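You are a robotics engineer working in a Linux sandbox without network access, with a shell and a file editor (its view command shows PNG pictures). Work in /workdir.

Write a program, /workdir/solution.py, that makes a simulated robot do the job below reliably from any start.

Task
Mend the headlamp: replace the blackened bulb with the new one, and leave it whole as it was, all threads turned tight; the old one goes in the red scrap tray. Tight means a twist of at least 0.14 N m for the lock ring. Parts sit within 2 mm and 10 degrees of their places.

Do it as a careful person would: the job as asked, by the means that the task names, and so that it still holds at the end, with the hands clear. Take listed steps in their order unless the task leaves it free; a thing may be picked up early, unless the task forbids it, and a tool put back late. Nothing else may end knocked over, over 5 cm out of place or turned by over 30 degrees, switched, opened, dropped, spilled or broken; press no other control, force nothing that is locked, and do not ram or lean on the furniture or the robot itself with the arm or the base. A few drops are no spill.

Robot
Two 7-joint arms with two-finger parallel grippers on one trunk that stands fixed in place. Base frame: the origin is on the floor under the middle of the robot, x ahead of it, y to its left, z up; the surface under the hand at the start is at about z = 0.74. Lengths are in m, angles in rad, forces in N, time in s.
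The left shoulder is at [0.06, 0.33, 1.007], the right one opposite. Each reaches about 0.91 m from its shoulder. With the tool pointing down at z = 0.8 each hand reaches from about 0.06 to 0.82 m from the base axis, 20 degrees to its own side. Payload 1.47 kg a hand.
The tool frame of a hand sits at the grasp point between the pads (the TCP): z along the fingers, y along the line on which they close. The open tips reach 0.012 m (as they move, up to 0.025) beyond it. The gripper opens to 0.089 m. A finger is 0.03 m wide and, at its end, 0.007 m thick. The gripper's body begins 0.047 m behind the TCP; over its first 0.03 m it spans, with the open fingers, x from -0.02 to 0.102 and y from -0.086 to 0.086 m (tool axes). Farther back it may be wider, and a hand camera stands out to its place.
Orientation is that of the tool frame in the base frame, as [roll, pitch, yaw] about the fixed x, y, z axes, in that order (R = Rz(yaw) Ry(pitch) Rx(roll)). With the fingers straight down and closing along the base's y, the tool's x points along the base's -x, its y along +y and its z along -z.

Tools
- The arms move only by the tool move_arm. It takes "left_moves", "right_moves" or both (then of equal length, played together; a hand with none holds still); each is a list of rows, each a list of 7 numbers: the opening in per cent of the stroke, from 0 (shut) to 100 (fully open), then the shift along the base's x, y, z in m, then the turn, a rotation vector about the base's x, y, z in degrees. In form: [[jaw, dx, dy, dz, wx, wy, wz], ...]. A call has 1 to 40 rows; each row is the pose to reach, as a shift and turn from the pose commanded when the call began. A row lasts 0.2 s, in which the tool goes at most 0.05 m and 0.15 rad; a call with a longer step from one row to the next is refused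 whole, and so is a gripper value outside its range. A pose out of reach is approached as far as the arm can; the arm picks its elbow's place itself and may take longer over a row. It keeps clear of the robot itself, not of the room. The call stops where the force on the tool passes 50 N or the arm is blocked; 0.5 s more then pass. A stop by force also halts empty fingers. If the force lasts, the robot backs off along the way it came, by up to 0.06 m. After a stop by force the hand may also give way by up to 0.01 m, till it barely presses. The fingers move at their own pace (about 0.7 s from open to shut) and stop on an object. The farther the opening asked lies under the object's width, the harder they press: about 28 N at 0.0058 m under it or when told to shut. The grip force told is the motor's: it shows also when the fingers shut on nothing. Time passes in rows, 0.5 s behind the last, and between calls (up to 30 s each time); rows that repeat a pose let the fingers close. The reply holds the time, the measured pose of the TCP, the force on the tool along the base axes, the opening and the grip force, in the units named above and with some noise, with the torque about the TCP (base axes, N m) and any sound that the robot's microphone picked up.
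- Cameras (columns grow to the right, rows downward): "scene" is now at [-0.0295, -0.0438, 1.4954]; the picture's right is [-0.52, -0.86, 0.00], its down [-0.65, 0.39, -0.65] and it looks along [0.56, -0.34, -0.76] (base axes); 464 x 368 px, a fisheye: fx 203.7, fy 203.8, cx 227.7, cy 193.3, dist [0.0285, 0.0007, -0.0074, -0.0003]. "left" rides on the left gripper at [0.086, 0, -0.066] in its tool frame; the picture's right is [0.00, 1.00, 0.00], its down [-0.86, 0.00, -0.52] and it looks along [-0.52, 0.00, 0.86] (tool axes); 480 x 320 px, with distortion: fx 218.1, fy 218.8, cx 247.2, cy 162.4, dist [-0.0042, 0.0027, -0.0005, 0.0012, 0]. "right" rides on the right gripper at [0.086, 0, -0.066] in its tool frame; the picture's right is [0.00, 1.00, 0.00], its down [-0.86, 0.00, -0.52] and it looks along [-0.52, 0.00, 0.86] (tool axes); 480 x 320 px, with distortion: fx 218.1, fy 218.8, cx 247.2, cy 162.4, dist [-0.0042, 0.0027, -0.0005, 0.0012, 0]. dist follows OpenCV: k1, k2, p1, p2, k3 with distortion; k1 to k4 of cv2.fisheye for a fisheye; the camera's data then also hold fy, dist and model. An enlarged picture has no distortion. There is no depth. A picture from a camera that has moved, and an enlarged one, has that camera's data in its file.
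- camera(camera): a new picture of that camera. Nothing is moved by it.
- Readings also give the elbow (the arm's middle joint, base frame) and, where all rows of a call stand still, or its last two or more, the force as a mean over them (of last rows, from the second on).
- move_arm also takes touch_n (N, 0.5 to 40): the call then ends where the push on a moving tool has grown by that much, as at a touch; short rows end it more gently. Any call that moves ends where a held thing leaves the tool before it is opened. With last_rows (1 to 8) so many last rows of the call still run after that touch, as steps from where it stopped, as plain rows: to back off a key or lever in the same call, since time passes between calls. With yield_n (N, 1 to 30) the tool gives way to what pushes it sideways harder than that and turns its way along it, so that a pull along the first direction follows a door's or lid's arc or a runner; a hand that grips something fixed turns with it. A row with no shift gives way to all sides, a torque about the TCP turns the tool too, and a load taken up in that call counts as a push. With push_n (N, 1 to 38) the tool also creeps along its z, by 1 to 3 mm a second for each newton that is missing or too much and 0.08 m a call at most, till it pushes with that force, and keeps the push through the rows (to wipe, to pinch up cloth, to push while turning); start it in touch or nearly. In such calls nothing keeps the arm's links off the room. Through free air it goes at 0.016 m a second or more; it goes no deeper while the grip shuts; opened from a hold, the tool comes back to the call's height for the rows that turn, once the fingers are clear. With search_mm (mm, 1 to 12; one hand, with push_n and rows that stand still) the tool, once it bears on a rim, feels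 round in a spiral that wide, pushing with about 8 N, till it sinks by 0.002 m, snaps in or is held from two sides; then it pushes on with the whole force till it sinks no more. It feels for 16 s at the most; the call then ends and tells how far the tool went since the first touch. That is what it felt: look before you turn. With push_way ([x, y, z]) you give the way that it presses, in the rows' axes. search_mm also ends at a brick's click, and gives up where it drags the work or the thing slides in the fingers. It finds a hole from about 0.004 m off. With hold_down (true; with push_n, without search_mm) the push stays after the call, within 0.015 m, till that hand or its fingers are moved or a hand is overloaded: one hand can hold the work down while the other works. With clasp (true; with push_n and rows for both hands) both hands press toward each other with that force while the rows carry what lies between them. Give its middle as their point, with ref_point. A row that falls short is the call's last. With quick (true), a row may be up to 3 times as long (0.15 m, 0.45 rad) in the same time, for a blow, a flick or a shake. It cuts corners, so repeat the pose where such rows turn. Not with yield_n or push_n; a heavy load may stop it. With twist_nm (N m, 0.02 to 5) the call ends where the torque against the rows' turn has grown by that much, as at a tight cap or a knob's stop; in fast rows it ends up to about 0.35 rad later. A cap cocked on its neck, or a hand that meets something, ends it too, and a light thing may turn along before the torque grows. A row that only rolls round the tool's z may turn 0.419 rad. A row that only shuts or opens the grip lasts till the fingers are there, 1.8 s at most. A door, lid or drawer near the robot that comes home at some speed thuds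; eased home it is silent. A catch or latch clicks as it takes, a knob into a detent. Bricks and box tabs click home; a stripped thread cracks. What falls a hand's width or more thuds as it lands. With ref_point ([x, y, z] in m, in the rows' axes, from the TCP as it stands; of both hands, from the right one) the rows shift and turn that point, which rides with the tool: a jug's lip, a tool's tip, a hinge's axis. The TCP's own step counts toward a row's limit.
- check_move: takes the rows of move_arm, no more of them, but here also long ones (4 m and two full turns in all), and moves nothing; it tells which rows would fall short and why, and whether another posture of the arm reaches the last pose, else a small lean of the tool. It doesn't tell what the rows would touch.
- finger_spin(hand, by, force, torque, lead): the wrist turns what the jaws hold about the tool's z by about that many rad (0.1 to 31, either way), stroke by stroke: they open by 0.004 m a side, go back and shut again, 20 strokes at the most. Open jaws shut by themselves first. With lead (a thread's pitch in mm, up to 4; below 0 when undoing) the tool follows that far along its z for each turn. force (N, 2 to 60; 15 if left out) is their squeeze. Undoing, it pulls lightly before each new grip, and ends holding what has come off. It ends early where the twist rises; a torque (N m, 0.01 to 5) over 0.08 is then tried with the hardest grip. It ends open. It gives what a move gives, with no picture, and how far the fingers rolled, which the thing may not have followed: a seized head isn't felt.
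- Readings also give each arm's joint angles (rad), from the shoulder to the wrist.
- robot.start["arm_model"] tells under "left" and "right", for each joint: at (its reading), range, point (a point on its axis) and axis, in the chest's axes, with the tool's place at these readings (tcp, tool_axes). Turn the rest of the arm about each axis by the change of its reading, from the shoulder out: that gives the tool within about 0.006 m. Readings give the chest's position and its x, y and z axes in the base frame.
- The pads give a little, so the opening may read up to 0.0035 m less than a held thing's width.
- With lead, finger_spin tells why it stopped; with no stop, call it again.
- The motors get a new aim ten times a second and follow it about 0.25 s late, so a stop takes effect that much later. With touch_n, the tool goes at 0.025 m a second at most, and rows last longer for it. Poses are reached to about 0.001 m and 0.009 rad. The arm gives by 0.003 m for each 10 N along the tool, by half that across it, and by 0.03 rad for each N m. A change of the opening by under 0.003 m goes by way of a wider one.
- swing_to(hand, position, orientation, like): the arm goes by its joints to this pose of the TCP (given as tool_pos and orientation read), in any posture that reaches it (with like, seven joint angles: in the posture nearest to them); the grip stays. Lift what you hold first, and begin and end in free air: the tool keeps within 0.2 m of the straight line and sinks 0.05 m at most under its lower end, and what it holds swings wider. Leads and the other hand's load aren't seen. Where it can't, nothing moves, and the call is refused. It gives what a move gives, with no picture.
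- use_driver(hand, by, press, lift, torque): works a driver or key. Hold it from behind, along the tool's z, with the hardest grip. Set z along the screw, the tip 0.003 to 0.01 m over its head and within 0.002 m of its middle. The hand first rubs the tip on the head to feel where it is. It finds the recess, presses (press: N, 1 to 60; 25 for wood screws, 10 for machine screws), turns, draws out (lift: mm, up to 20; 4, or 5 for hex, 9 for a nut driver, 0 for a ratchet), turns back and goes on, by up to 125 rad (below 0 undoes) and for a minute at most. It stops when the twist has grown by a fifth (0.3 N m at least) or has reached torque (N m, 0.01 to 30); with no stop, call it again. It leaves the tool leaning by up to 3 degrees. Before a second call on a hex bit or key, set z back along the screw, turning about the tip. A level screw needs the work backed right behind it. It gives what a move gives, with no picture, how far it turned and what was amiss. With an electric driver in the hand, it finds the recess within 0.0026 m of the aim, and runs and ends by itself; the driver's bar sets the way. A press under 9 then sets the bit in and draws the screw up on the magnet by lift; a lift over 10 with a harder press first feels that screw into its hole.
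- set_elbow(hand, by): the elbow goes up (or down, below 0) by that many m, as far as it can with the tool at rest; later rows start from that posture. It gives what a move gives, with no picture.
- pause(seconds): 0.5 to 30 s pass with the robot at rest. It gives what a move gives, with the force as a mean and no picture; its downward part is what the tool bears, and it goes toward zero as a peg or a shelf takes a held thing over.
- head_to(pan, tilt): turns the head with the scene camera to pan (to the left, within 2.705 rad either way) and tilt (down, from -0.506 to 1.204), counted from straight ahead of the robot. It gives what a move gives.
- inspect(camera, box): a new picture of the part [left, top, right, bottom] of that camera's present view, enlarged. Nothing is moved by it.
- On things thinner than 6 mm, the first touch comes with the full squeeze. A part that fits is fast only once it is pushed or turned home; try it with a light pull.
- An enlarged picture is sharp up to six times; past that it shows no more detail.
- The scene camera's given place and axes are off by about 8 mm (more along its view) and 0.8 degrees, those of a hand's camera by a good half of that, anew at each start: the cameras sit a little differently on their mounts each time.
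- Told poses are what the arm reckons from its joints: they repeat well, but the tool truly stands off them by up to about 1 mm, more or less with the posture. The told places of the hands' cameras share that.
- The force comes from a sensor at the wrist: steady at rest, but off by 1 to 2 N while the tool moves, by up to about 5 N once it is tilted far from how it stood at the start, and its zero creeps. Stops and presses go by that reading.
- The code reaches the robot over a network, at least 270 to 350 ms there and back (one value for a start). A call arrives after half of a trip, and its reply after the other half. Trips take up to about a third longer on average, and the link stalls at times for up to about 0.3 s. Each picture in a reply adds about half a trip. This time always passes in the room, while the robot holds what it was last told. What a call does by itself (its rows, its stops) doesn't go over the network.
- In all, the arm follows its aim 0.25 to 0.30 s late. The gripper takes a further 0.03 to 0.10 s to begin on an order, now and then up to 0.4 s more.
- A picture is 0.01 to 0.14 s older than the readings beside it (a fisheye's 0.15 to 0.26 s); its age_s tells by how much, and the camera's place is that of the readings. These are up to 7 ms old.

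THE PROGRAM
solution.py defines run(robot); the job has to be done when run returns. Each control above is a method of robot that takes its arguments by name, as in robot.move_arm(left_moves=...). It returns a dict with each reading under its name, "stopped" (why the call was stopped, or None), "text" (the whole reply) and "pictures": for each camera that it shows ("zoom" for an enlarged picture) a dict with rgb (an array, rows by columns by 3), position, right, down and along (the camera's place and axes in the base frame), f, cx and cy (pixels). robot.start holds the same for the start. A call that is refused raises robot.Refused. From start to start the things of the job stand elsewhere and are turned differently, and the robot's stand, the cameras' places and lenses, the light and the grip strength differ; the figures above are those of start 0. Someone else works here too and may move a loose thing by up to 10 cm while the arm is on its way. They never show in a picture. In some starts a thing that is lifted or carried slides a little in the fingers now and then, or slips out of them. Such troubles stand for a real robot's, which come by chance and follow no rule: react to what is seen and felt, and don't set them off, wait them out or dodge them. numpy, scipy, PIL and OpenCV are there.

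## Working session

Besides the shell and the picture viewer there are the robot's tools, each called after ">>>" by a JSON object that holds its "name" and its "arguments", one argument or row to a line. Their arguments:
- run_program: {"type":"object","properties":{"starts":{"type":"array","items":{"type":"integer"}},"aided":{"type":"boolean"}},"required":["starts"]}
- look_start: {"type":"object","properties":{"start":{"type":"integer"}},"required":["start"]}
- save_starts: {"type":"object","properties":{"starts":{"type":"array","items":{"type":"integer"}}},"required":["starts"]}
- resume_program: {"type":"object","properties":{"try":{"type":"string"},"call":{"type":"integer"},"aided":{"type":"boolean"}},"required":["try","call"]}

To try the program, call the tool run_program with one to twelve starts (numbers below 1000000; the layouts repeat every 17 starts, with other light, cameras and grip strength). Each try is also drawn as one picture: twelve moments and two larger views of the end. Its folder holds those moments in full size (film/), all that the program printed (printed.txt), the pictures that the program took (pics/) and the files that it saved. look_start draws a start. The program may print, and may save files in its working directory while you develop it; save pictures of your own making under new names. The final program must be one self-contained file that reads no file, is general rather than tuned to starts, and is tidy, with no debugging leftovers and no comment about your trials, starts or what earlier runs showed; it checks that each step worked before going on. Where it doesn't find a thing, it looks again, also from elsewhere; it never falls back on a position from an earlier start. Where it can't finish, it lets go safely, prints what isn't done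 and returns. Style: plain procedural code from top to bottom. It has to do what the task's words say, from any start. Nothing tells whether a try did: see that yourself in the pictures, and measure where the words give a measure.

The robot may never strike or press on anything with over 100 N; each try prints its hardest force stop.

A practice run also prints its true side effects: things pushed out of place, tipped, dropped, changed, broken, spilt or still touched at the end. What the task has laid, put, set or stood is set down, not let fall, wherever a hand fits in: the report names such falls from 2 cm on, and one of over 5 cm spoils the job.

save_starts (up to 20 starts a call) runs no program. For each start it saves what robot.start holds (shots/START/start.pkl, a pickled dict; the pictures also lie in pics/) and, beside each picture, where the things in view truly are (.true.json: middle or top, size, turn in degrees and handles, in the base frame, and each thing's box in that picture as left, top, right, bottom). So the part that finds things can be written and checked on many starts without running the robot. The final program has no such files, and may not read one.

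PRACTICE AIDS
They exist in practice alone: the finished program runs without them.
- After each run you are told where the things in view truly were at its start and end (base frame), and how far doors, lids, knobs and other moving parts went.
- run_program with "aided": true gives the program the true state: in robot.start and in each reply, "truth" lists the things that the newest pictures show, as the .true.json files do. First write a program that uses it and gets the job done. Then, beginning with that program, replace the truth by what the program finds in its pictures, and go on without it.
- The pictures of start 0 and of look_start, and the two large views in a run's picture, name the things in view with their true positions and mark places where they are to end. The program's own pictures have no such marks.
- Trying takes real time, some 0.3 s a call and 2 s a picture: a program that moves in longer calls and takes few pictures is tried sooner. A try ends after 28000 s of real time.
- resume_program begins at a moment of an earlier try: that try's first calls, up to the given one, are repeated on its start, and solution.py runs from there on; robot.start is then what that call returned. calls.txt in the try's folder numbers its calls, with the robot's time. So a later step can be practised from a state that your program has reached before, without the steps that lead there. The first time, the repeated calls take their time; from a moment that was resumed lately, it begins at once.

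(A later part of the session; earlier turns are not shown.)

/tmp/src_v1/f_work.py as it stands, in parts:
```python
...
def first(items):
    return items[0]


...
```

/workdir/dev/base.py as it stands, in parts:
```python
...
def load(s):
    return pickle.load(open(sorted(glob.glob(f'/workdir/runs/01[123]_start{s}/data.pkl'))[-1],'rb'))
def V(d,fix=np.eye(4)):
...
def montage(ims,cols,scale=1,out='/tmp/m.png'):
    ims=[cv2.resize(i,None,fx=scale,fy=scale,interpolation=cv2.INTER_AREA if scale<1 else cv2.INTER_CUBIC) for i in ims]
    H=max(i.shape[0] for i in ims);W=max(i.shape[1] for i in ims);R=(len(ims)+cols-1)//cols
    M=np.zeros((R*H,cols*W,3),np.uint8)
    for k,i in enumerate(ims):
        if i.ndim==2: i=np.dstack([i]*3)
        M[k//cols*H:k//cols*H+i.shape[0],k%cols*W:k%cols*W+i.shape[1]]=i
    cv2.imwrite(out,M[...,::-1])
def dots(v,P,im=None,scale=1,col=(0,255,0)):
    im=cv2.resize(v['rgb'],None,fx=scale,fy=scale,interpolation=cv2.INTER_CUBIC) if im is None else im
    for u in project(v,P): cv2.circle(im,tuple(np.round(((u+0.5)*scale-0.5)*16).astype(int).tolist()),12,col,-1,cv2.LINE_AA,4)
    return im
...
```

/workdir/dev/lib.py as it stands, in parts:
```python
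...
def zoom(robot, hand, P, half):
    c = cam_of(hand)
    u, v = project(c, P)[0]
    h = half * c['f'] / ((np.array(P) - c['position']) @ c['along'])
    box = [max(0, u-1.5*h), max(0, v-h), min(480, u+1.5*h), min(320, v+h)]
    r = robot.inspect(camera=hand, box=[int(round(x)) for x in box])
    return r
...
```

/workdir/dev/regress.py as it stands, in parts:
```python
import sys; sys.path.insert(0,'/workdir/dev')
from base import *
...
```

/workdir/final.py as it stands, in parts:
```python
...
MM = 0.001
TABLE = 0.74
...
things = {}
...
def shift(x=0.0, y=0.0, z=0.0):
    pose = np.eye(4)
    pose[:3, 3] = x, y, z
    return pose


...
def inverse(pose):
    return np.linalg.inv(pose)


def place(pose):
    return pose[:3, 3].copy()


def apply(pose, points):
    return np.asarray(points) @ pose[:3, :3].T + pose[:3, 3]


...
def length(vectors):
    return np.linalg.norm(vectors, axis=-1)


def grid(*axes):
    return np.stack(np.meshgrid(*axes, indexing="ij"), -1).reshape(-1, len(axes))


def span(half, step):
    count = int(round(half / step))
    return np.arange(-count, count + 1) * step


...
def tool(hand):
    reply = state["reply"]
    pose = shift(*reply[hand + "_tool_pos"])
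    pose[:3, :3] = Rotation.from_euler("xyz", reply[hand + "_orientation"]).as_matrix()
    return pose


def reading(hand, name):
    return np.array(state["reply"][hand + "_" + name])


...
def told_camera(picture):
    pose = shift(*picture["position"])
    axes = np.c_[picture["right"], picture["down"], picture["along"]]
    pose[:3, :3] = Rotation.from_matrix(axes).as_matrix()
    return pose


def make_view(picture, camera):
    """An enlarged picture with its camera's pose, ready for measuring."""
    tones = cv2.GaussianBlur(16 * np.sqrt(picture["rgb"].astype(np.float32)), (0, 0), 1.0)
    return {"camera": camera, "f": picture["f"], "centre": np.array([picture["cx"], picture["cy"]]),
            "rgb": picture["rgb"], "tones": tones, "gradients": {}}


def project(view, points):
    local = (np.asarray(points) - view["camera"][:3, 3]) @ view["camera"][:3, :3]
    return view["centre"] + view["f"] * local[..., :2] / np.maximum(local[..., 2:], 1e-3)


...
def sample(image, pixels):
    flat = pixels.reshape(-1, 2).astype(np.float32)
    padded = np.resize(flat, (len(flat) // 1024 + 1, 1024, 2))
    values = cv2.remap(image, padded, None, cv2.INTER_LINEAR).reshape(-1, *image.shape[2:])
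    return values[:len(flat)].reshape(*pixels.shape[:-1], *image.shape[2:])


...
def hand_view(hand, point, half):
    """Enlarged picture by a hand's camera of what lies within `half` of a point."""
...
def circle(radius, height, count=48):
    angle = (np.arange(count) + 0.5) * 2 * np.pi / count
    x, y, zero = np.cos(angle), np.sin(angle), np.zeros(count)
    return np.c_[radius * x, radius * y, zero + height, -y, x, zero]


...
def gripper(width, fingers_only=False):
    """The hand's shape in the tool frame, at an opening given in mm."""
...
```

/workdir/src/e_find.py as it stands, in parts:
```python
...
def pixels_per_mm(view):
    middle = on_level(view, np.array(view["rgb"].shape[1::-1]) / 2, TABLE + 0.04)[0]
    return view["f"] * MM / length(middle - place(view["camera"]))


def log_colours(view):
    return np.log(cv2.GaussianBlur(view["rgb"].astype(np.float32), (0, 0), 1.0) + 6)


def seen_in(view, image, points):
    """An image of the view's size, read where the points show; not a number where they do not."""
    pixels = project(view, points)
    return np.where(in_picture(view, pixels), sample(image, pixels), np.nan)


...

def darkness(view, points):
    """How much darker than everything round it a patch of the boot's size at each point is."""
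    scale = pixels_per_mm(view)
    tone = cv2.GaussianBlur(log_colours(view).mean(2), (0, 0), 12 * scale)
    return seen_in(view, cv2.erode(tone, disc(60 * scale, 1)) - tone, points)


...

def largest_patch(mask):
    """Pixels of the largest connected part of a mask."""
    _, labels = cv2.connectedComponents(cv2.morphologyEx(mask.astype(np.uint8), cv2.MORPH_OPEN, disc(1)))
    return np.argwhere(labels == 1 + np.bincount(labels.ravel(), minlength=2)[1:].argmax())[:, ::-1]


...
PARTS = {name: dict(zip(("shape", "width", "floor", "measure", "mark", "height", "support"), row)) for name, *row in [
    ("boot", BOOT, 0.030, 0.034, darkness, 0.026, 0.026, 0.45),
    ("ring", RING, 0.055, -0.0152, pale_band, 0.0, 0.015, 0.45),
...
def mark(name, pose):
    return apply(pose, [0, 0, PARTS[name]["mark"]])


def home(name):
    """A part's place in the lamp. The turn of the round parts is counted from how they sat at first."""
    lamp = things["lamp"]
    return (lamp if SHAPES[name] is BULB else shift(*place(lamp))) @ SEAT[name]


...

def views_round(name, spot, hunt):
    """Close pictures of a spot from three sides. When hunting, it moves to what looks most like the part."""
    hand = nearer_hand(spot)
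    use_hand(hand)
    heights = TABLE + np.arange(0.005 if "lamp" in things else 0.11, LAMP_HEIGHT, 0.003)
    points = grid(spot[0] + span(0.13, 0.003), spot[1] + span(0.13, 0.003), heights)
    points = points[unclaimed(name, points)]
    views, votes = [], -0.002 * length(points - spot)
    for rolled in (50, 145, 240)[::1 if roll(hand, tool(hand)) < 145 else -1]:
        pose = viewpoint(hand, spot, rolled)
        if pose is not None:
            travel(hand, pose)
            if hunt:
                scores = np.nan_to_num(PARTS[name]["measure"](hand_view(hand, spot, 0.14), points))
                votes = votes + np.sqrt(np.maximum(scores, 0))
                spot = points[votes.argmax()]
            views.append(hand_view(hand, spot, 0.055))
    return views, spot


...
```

View /tmp/m.png

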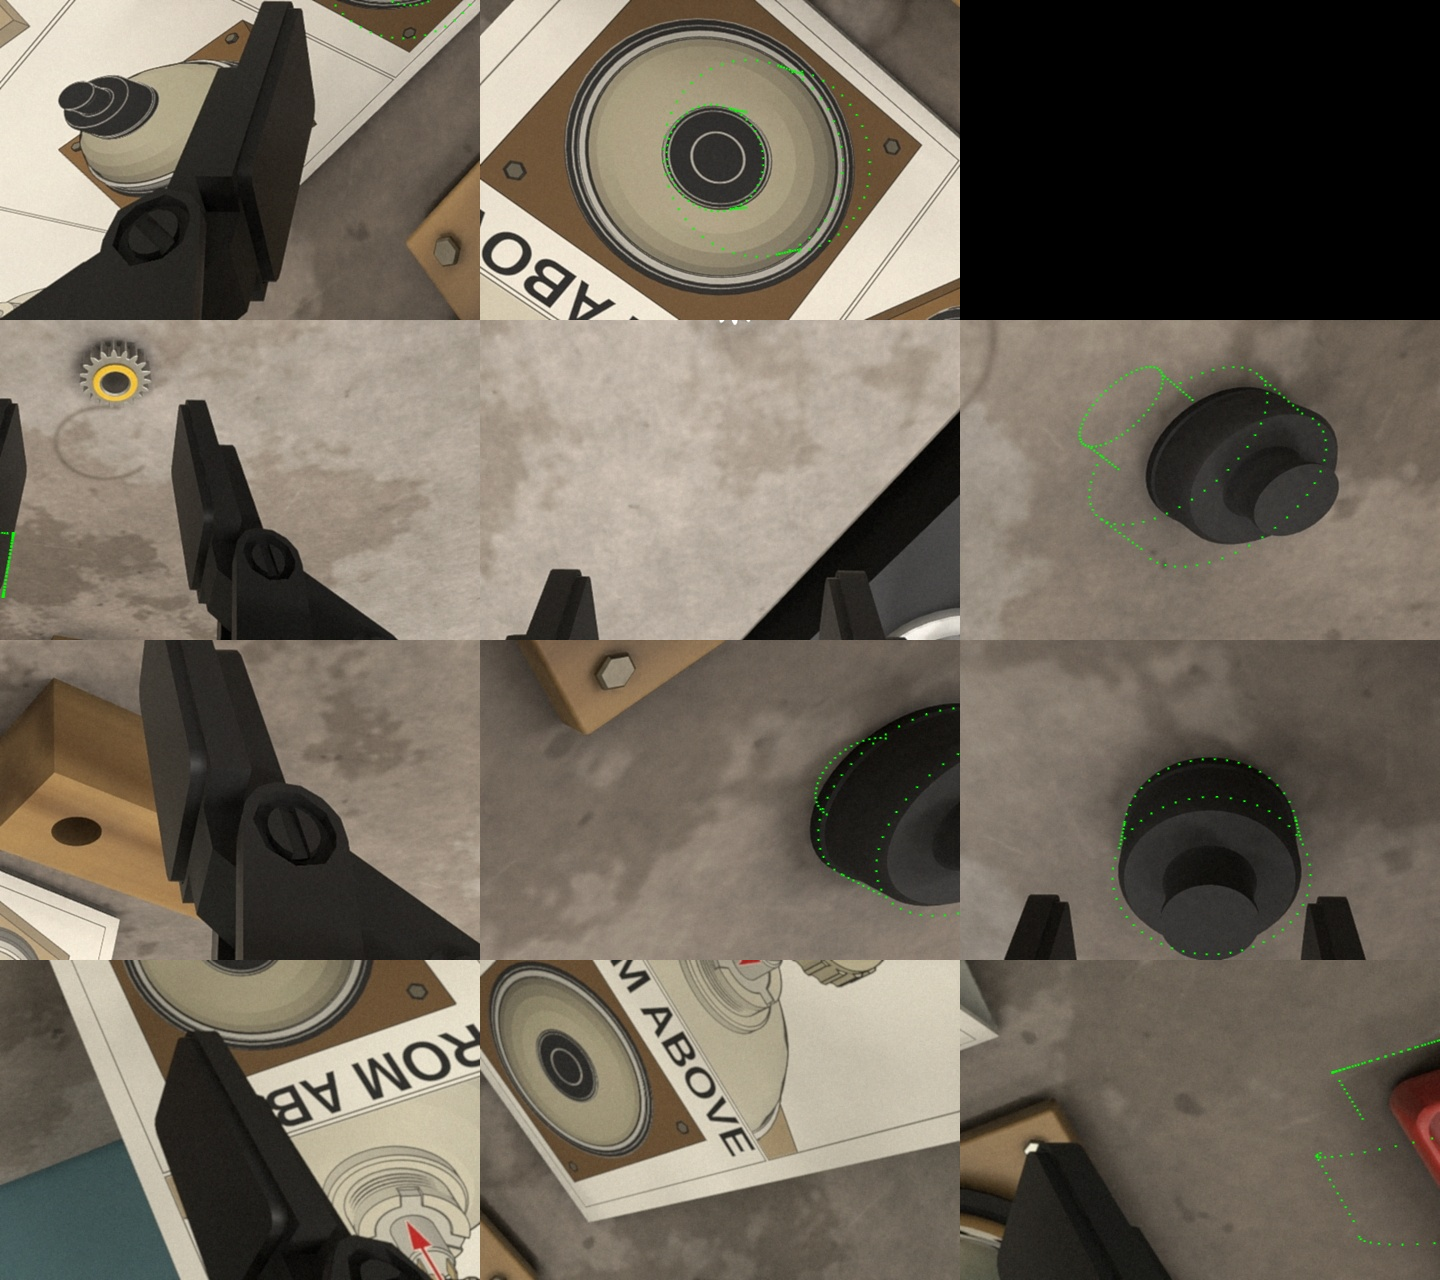

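```bash
cd /workdir && python3 - <<'E'
def sub(f,a,b,n=1):
    s=open(f).read(); assert s.count(a)==n,(f,a,s.count(a)); open(f,'w').write(s.replace(a,b))
def block(f,a,b,new):
    s=open(f).read(); i=s.index(a); j=s.index(b,i) if b else len(s); open(f,'w').write(s[:i]+new+s[j:])
e='src/e_find.py'
block(e,'def darkness','def largest_patch','''def tones_round(view, points, radii, facing):
    """For each radius in mm, the tones on a circle round each point, darkest first."""
    tone = cv2.GaussianBlur(log_colours(view).mean(2), (0, 0), 2 * pixels_per_mm(view))
    circles = [circle(radius * MM, 0, 8)[:, :3] @ facing[:3, :3].T for radius in radii]
    return [np.sort([seen_in(view, tone, points + offset) for offset in offsets], 0) for offsets in circles]


def dark_patch(view, points):
    """How much darker than its surroundings a patch of the boot's size round each point is."""
    middle, rim, outside = tones_round(view, points, (8, 24, 46), view["camera"])
    return outside[:4].mean(0) - np.maximum(middle[-1], rim[4:].mean(0))


def pale_band(view, points):
    """How much paler than its hole and its surroundings a level band of the ring's size round each point is."""
    hole, band, outside = tones_round(view, points, (4, 19, 42), np.eye(4))
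    return band[1] - np.maximum(hole[4], outside[5])


''')
sub(e,'0.034, darkness,','0.034, dark_patch,')
sub(e,'def views_round(','''def wide_view(hand, point):
    """A picture of a point's surroundings, with the hand's own fingers painted out."""
    view = hand_view(hand, point, 0.14)
    view["rgb"] = view["rgb"].copy()
    points = gripper(round(float(reading(hand, "width")) / MM))["points"]
    for way in (1, -1):
        finger = points[(points[:, 2] > -48 * MM) & (abs(points[:, 0]) < 0.02) & (way * points[:, 1] > 0)]
        hull = cv2.convexHull(project(view, apply(tool(hand), finger)).astype(np.int32))
        cv2.fillConvexPoly(view["rgb"], hull, np.median(view["rgb"], axis=(0, 1)).tolist())
    return view


def views_round(''')
sub(e,'(hand_view(hand, spot, 0.14), points)','(wide_view(hand, spot), points)')
E
ls runs/029_start46/pics | head -60 | tr '\n' ' '; cat runs/029_start46/pics/$(ls runs/029_start46/pics | grep zoom.json | sed -n 12p); head -30 runs/029_start46/calls.txt | cut -c1-150
```

```text
000_left.json 000_left.png 000_right.json 000_right.png 000_scene.json 000_scene.png 010_scene.json 010_scene.png 011_zoom.json 011_zoom.png 012_zoom.json 012_zoom.png 013_zoom.json 013_zoom.png 014_zoom.json 014_zoom.png 015_zoom.json 015_zoom.png 016_zoom.json 016_zoom.png 017_zoom.json 017_zoom.png 020_zoom.json 020_zoom.png 021_zoom.json 021_zoom.png 024_zoom.json 024_zoom.png 025_zoom.json 025_zoom.png 028_zoom.json 028_zoom.png 029_zoom.json 029_zoom.png 032_zoom.json 032_zoom.png 033_zoom.json 033_zoom.png 037_zoom.json 037_zoom.png 038_zoom.json 038_zoom.png 039_zoom.json 039_zoom.png 040_zoom.json 040_zoom.png 041_zoom.json 041_zoom.png 042_zoom.json 042_zoom.png 045_zoom.json 045_zoom.png 046_zoom.json 046_zoom.png 049_zoom.json 049_zoom.png 050_zoom.json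 050_zoom.png 056_zoom.json 056_zoom.png {"position": [0.7006, -0.0399, 1.0454], "right": [-0.8693, -0.4931, -0.0335], "down": [-0.4471, 0.7556, 0.4788], "along": [-0.2108, 0.4312, -0.8773], "f": 240.3, "cx": 240.5, "cy": 158.9, "age_s": 0.028}1 3.4 s move_arm
2 4.9 s set_elbow
3 6.4 s set_elbow
4 9.9 s move_arm
5 11.4 s set_elbow
6 12.9 s set_elbow
7 14.6 s head_to
8 15.1 s camera
9 15.6 s inspect
10 16.2 s inspect
11 16.7 s inspect
12 17.2 s inspect
13 17.8 s inspect
14 18.4 s inspect
15 18.9 s inspect
16 22.3 s move_arm
17 22.7 s inspect
18 23.3 s inspect
19 27.6 s move_arm
20 28.0 s inspect
21 28.5 s inspect
22 33.0 s move_arm
23 33.4 s inspect
24 33.9 s inspect
25 38.5 s move_arm
26 38.8 s inspect
27 39.4 s inspect
28 45.6 s move_arm
29 47.3 s set_elbow
30 47.7 s inspect
```

```bash
cd /workdir && cat > dev/t_boot.py <<'E'
import sys; sys.path.insert(0,'/workdir/dev')
import base
from base import *
import json
from PIL import Image
MOUNT=shift(0.086,0,-0.066); MOUNT[:3,:3]=Rotation.from_matrix(np.array([[0,1,0],[-.86,0,-.52],[-.52,0,.86]]).T).as_matrix()
def pic(f):
    p=json.load(open(f)); p['rgb']=np.array(Image.open(f[:-4]+'png').convert('RGB')); return make_view(p,told_camera(p))
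def paint(v):
    T=v['camera']@inverse(MOUNT); base.hand_view=lambda *a:v; base.tool=lambda h:T
    px=project(v,apply(T,[[0,0.027,0.005],[0,-0.027,0.005]])); dark=sample(log_colours(v).mean(2),px).max()<np.median(log_colours(v))-0.6
    base.reading=lambda h,n:0.046 if dark else 0.0888
    return wide_view('left',None)
ims=[]
for R in sys.argv[1:]:
    R='/workdir/runs/'+R; E=pickle.load(open(R+'/end.pkl','rb'))['things']; lamp=E['lamp']; things['lamp']=lamp
    fs=sorted(glob.glob(R+'/pics/*zoom.json')); out=[]; heads=[]
    for f in fs:
        n=int(f.split('/')[-1][:3]); v=pic(f)
        true=mark('boot',home('boot') if n<35 else E['boot'])
        if v['rgb'].shape[1]==464:
            if v['f']>600 and (n<35 or n>70): heads.append(v)
            if len(heads)==6:
                pts=grid(np.arange(0.26,0.9,0.003),np.arange(-0.5,0.6,0.003),[TABLE+(0.12 if n<35 else 0.026)])
                sc=np.nan_to_num(np.fmax.reduce([dark_patch(h,pts) for h in heads])); far=length(pts-true)>0.06
                out.append('H %.2f/%.2f e%.0f'%(sc[~far].max(),sc[far].max(),length(pts[sc.argmax()]-true)*1000)); heads=[]
            continue
        if v['f']>330 or 35<=n<=70: continue
        u=project(v,true)
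        if not(60<u[0]<420 and 60<u[1]<240) or length(true-place(v['camera']))>0.33: continue
        v=paint(v); pts=grid(true[0]+span(0.13,0.004),true[1]+span(0.13,0.004),TABLE+np.arange(0.005,0.145,0.004))
        sc=np.nan_to_num(dark_patch(v,pts)); ray=true-place(v['camera']); ray/=length(ray); off=length(np.cross(pts-true,ray))
        out.append('%.2f/%.2f e%.0f'%(sc[off<0.03].max(),sc[off>0.045].max(),off[sc.argmax()]*1000)); ims.append(dots(v,pts[sc.argmax()][None]))
    print(R[-11:],' | '.join(out))
montage(ims[:24],6,0.5)
E
python3 dev/t_boot.py 029_start4{5,6,7,8,9} 029_start50 > /tmp/r1.txt & python3 dev/t_boot.py 029_start3{5,6,7,9} 029_start51 029_start60 >/tmp/r2.txt; wait; cat /tmp/r1.txt /tmp/r2.txt
```

```text
029_start45 H 1.13/0.46 e10 | 0.82/0.14 e2 | 0.55/0.12 e8 | 0.53/0.25 e15 | 0.60/0.16 e5 | 0.56/0.13 e8 | H 0.60/0.22 e19 | 0.62/0.09 e5 | 0.61/0.11 e12 | 0.52/0.38 e13 | 0.63/0.22 e11 | 0.53/0.18 e2 | 0.62/0.04 e12
029_start46 H 0.75/0.11 e25 | 0.67/0.19 e5 | 0.58/0.16 e8 | 0.53/0.11 e16 | 0.62/0.16 e15 | -0.01/0.21 e145 | 0.57/0.07 e11 | H 0.65/0.11 e23 | 0.72/0.17 e5 | 0.65/0.11 e15 | 0.52/0.15 e14 | 0.61/0.15 e14 | 0.65/0.13 e17 | 0.00/0.16 e111 | 0.36/0.17 e18 | 0.40/0.10 e18
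029_start47 H 0.95/0.11 e11 | 0.59/0.05 e8 | 0.47/0.16 e5 | 0.59/0.26 e10 | 0.60/0.16 e11 | 0.67/0.22 e10 | 0.66/0.18 e1 | H 0.67/0.11 e3 | 0.65/0.22 e5 | 0.60/0.26 e11 | 0.66/0.09 e11 | 0.61/0.12 e10 | 0.64/0.10 e11 | 0.64/0.24 e15 | 0.07/0.17 e89 | 0.00/0.07 e83
029_start48 H 1.25/0.40 e16 | 0.76/0.16 e8 | 0.52/0.19 e6 | 0.55/0.23 e6 | 0.57/0.16 e8 | 0.66/0.10 e7 | 0.63/0.20 e5 | H 0.64/0.16 e18 | 0.64/0.26 e5 | 0.65/0.36 e7 | 0.62/0.12 e9 | 0.65/0.22 e18 | 0.70/0.01 e3 | 0.71/0.02 e3 | 0.24/0.12 e20
029_start49 H 0.69/0.11 e26 | 0.77/0.08 e4 | 0.55/0.20 e9 | 0.56/0.08 e13 | 0.68/0.16 e5 | 0.62/0.19 e14 | H 0.64/0.08 e22 | 0.68/0.18 e7 | 0.71/0.13 e8 | 0.57/0.16 e8 | 0.52/0.29 e6 | 0.62/0.05 e11
029_start50 H 0.99/0.23 e16 | 0.66/0.09 e10 | 0.62/0.24 e22 | 0.55/0.18 e22 | 0.62/0.18 e23 | 0.60/0.18 e17 | 0.67/0.26 e17 | H 0.67/0.18 e6 | 0.70/0.19 e15 | 0.59/0.43 e17 | 0.66/0.11 e23 | 0.78/0.11 e2 | 0.71/0.17 e20 | 0.50/0.16 e16 | 0.60/0.04 e17
029_start35 H 1.10/0.18 e22 | 0.58/0.24 e3 | 0.57/0.18 e13 | 0.64/0.22 e6 | 0.64/0.15 e13 | H 0.61/0.08 e15 | 0.63/0.22 e6 | 0.48/0.05 e14 | 0.64/0.16 e13 | 0.63/0.04 e14 | 0.53/0.32 e5 | 0.53/0.07 e13 | 0.63/0.04 e13
029_start36 H 1.17/0.17 e26 | 0.76/0.23 e5 | 0.50/0.14 e15 | 0.56/0.18 e19 | 0.64/0.15 e20 | 0.62/0.15 e19 | 0.74/0.14 e7 | H 0.66/0.14 e21 | 0.73/0.19 e7 | 0.74/0.11 e15 | 0.62/0.17 e18 | 0.70/0.08 e19 | 0.65/0.21 e11 | 0.77/0.16 e18 | 0.76/0.13 e18 | 0.00/0.13 e85
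029_start37 H 0.84/0.16 e10 | 0.66/0.14 e8 | 0.62/0.13 e18 | 0.55/0.13 e21 | 0.72/0.13 e7 | 0.74/0.11 e8 | 0.53/0.09 e9 | 0.70/0.15 e20 | H 0.67/0.09 e6 | 0.71/0.13 e9 | 0.73/0.16 e20 | 0.79/0.14 e17 | 0.70/0.16 e18 | 0.73/0.17 e11 | 0.65/0.19 e10 | 0.61/0.35 e14 | 0.64/0.01 e11
029_start39 H 0.79/0.39 e38 | 0.74/0.16 e9 | 0.55/0.16 e9 | 0.66/0.14 e12 | 0.62/0.14 e16 | 0.61/0.17 e14 | 0.68/0.18 e2 | H 0.65/0.13 e19 | 0.75/0.29 e4 | 0.03/0.10 e116 | 0.65/0.08 e12 | 0.58/0.12 e16 | 0.65/0.23 e21 | 0.74/0.12 e11 | 0.74/0.09 e9 | 0.00/0.13 e85 | 0.58/0.08 e17 | 0.59/0.18 e19
029_start51 H 1.12/0.44 e13 | 0.60/0.15 e13 | 0.49/0.13 e14 | 0.56/0.21 e21 | 0.58/0.15 e20 | 0.31/0.14 e18 | 0.48/0.09 e5 | H 0.67/0.12 e3 | 0.57/0.28 e8 | 0.50/0.30 e16 | 0.68/0.25 e19 | 0.68/0.18 e19 | 0.53/0.33 e19 | 0.51/0.27 e12 | 0.57/0.18 e19 | 0.57/0.24 e19 | 0.42/0.07 e7
029_start60 H 0.98/0.18 e18 | 0.85/0.07 e8 | 0.60/0.12 e12 | 0.59/0.10 e16 | 0.61/0.17 e20 | 0.70/0.22 e17 | 0.66/0.17 e9 | H 0.66/0.14 e7 | 0.67/0.18 e8 | 0.56/0.37 e16 | 0.64/0.11 e19 | 0.52/0.08 e6 | 0.69/0.14 e15 | 0.55/0.08 e18 | 0.67/0.07 e16 | 0.00/0.16 e105 | 0.72/0.16 e15 | 0.71/0.15 e15
```

View /tmp/m.png

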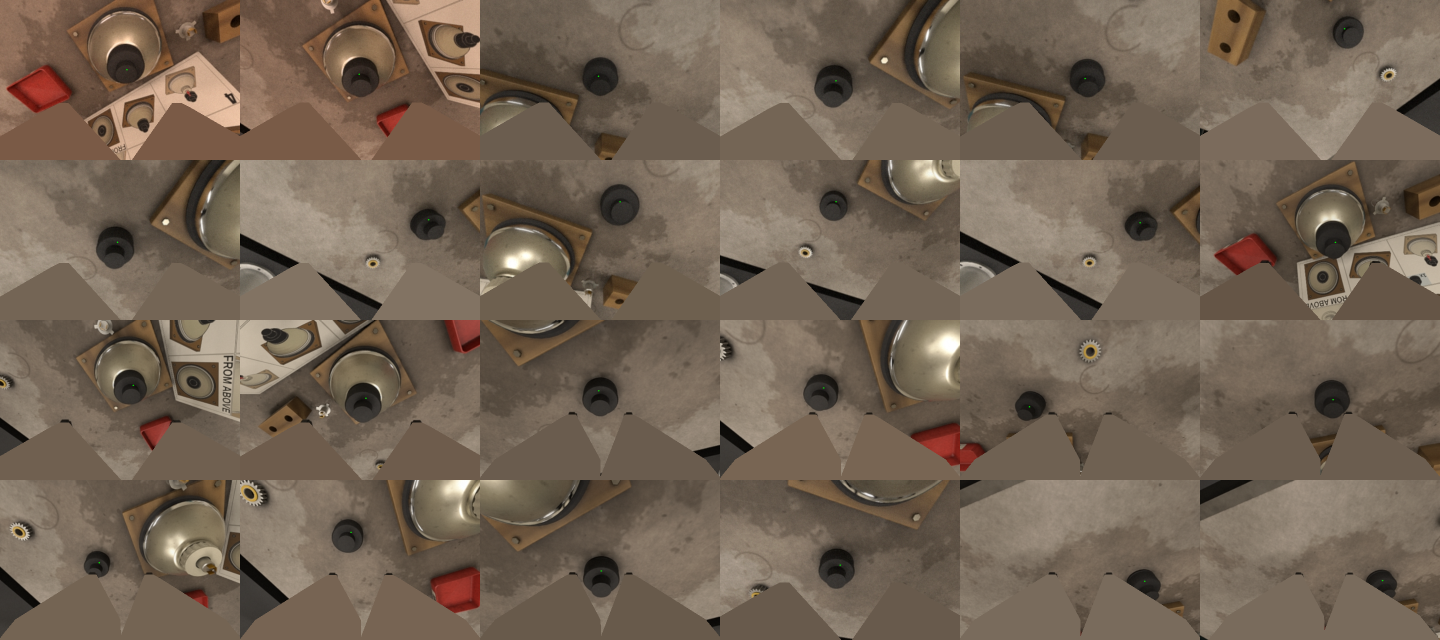

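```bash
cd /workdir && wc -l src/*.py && cat src/a_head.py src/b_arm.py src/c_see.py
```

```text
  113 src/a_head.py
   89 src/b_arm.py
   65 src/c_see.py
  235 src/d_fit.py
  353 src/e_find.py
  475 src/f_work.py
 1330 total
"""Replace the blackened bulb of a headlamp.

The boot is pulled off, the lock ring undone and the old bulb laid in the tray; the new bulb is
seated in its slots, the ring turned tight and the boot pushed home. Parts are located by fitting
their shapes to the edges in the pictures. Poses are 4 x 4 matrices in metres, angles in degrees.
"""
from functools import lru_cache
from itertools import product

import cv2
import numpy as np
from scipy.spatial import cKDTree
from scipy.spatial.transform import Rotation

MM = 0.001
TABLE = 0.74
LAMP_HEIGHT = 0.145
PITCH = 2.4 * MM
THREAD = 532
TIGHT = 0.2

SIDE = {"left": 1, "right": -1}
SHOULDER = {"left": np.array([0.06, 0.33, 1.007]), "right": np.array([0.06, -0.33, 1.007])}
STROKE = 0.0888
MAX_STRETCH = 0.635
HOVER = 0.058
STAND_OFF = 0.04
PLAY = 0.016
SLANTS = [0] + [way * slant for slant in (8, 16, 25, 35, 45, 55, 65, 75, 85, 95) for way in (1, -1)]

robot = None
state = {}
things = {}


class Setback(Exception):
    """A step went wrong, and may be tried again."""


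class GiveUp(Exception):
    """The job cannot be carried on."""


# ---------------------------------------------------------------- geometry

def shift(x=0.0, y=0.0, z=0.0):
    pose = np.eye(4)
    pose[:3, 3] = x, y, z
    return pose


def turn(x=0.0, y=0.0, z=0.0):
    """Pose that turns by the rotation vector (x, y, z)."""
    pose = np.eye(4)
    pose[:3, :3] = Rotation.from_rotvec([x, y, z], degrees=True).as_matrix()
    return pose


def inverse(pose):
    return np.linalg.inv(pose)


def place(pose):
    return pose[:3, 3].copy()


def apply(pose, points):
    return np.asarray(points) @ pose[:3, :3].T + pose[:3, 3]


def rotation_vector(pose):
    return Rotation.from_matrix(pose[:3, :3]).as_rotvec(degrees=True)


def bearing(vector):
    return np.degrees(np.arctan2(vector[1], vector[0]))


def wrap(angle):
    return (angle + 180) % 360 - 180


def tilt(pose):
    return np.degrees(np.arccos(np.clip(pose[2, 2], -1, 1)))


def length(vectors):
    return np.linalg.norm(vectors, axis=-1)


def grid(*axes):
    return np.stack(np.meshgrid(*axes, indexing="ij"), -1).reshape(-1, len(axes))


def span(half, step):
    count = int(round(half / step))
    return np.arange(-count, count + 1) * step


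def lean(towards, angle):
    """Turn that tips the vertical by the angle towards a bearing."""
    return turn(z=towards) @ turn(y=angle) @ turn(z=-towards)


def lean_and_yaw(pose):
    """Split an orientation into a lean of its z axis (a rotation vector) after a yaw."""
    leaning = lean(bearing(pose[:3, 2]), tilt(pose))
    return rotation_vector(leaning), bearing((leaning.T @ pose)[:3, 0])


FINGERS_DOWN = turn(y=180)


# ---------------------------------------------------------------- arms

def tool(hand):
    reply = state["reply"]
    pose = shift(*reply[hand + "_tool_pos"])
    pose[:3, :3] = Rotation.from_euler("xyz", reply[hand + "_orientation"]).as_matrix()
    return pose


def reading(hand, name):
    return np.array(state["reply"][hand + "_" + name])


def finger_reach(width):
    """How far the finger tips stand beyond the TCP at this opening."""
    return np.sqrt(0.055 ** 2 - (width / 2 - 0.009) ** 2) - 0.030


def wrist_point(hand, pose):
    along = pose[:3, 2]
    point = place(pose) - 0.247 * along
    outward = point - SHOULDER[hand]
    outward -= (outward @ along) * along
    return point - 0.076 * outward / length(outward)


def stretch(hand, pose):
    return length(wrist_point(hand, pose) - SHOULDER[hand])


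def roll(hand, pose):
    """The hand's roll, 0 to 360; the last joint has its stops where the camera faces the shoulder."""
    yaw = lean_and_yaw(pose @ FINGERS_DOWN)[1]
    return SIDE[hand] * (yaw - bearing(place(pose) - SHOULDER[hand])) % 360


def in_reach(hand, pose, spare=0.0):
    margin = 18 + 0.4 * tilt(pose @ FINGERS_DOWN)
    return stretch(hand, pose) < MAX_STRETCH + spare and margin < roll(hand, pose) < 360 - margin


def hand_pose(hand, point, rolled, leaning=0.0):
    """Tool pose at a point, with this roll, and the wrist leaning back towards the shoulder."""
    outward = bearing(point - SHOULDER[hand])
    return shift(*point) @ lean(outward, -leaning) @ turn(z=outward + SIDE[hand] * rolled) @ FINGERS_DOWN


def between(hand, start, goal, step, joint=None):
    """Poses on the straight way from start to goal, rolling the way that avoids the last joint's stops."""
    joint = roll(hand, start) - 180 if joint is None else joint
    rolling = roll(hand, goal) - roll(hand, start)
    rolling -= 360 * round((joint + rolling + 180 - roll(hand, goal)) / 360)
    swinging = wrap(bearing(place(goal) - SHOULDER[hand]) - bearing(place(start) - SHOULDER[hand]))
    yawing = SIDE[hand] * rolling + swinging
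    lean_0, yaw_0 = lean_and_yaw(start @ FINGERS_DOWN)
    leaning = lean_and_yaw(goal @ FINGERS_DOWN)[0] - lean_0
    way = place(goal) - place(start)
    count = int(max(length(way) / step, (length(leaning) + abs(yawing)) / 7)) + 1
    return [shift(*place(start) + part * way) @ turn(*lean_0 + part * leaning) @ turn(z=yaw_0 + part * yawing)
            @ FINGERS_DOWN for part in np.arange(1, count + 1) / count]


def play(hand, poses, **options):
    """Move through the poses with the present opening. Returns why the arm stopped short, if it did."""
    opening = float(np.clip(100 * state["opening"][hand] / STROKE, 0, 100))
    start = tool(hand)
    for first in range(0, len(poses), 40):
        part = poses[first:first + 40]
        rows = [[opening, *(place(pose) - place(start)).tolist(), *rotation_vector(pose @ inverse(start)).tolist()]
                for pose in part]
        state["reply"] = robot.move_arm(**{hand + "_moves": rows}, **options)
        if state["held"] and reading(hand, "width") < PARTS[state["held"]]["width"] - 6 * MM:
            name, state["held"] = state["held"], None
            things[name] = tool(hand) @ state["in hand"]
            raise Setback(f"the {name} has slipped out of the fingers")
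        if state["reply"]["stopped"]:
            return state["reply"]["stopped"]
        start = part[-1]
    return None


def move(hand, goal, step=0.03, **options):
    poses = between(hand, tool(hand), goal, step, np.degrees(reading(hand, "joint angles")[6]))
    return play(hand, poses + poses[-1:] * 2, **options)


def set_opening(hand, width):
    state["opening"][hand] = width
    play(hand, [tool(hand)] * 2)
# ---------------------------------------------------------------- pictures

def told_camera(picture):
    pose = shift(*picture["position"])
    axes = np.c_[picture["right"], picture["down"], picture["along"]]
    pose[:3, :3] = Rotation.from_matrix(axes).as_matrix()
    return pose


def make_view(picture, camera):
    """An enlarged picture with its camera's pose, ready for measuring."""
    tones = cv2.GaussianBlur(16 * np.sqrt(picture["rgb"].astype(np.float32)), (0, 0), 1.0)
    return {"camera": camera, "f": picture["f"], "centre": np.array([picture["cx"], picture["cy"]]),
            "rgb": picture["rgb"], "tones": tones, "gradients": {}}


def project(view, points):
    local = (np.asarray(points) - view["camera"][:3, 3]) @ view["camera"][:3, :3]
    return view["centre"] + view["f"] * local[..., :2] / np.maximum(local[..., 2:], 1e-3)


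def on_level(view, pixels, height):
    """Where the rays through these pixels meet a level plane."""
    flat = (np.atleast_2d(pixels) - view["centre"]) / view["f"]
    rays = np.c_[flat, np.ones(len(flat))] @ view["camera"][:3, :3].T
    return place(view["camera"]) + rays * (height - view["camera"][2, 3]) / np.minimum(rays[:, 2:], -1e-3)


def sample(image, pixels):
    flat = pixels.reshape(-1, 2).astype(np.float32)
    padded = np.resize(flat, (len(flat) // 1024 + 1, 1024, 2))
    values = cv2.remap(image, padded, None, cv2.INTER_LINEAR).reshape(-1, *image.shape[2:])
    return values[:len(flat)].reshape(*pixels.shape[:-1], *image.shape[2:])


def in_picture(view, pixels):
    return ((pixels > 3) & (pixels < np.array(view["rgb"].shape[1::-1]) - 4)).all(-1)


def hand_view(hand, point, half):
    """Enlarged picture by a hand's camera of what lies within `half` of a point."""
    lens = state["lens"][hand]
    camera = tool(hand) @ state["mount"][hand]
    local = apply(inverse(camera), point)
    size = np.array(lens["rgb"].shape[1::-1])
    extent = size / 2 * min(1.0, 2 * half * lens["f"] / local[2] / size[1])
    middle = np.clip([lens["cx"], lens["cy"]] + lens["f"] * local[:2] / local[2], extent, size - extent)
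    box = np.r_[middle - extent, middle + extent].round().astype(int).tolist()
    return make_view(robot.inspect(camera=hand, box=box)["pictures"]["zoom"], camera)


def head_view(point, zoom):
    """Enlarged picture by the head's camera round a point."""
    lens = state["lens"]["scene"]
    local = apply(inverse(told_camera(lens)), point)
    off_axis = np.arctan2(length(local[:2]), local[2])
    size = np.array(lens["rgb"].shape[1::-1])
    extent = size / 2 / zoom
    middle = [lens["cx"], lens["cy"]] + lens["f"] * off_axis * local[:2] / length(local[:2])
    middle = np.clip(middle, extent, size - extent)
    box = np.r_[middle - extent, middle + extent].round().astype(int).tolist()
    picture = robot.inspect(camera="scene", box=box)["pictures"]["zoom"]
    return make_view(picture, told_camera(picture))
```

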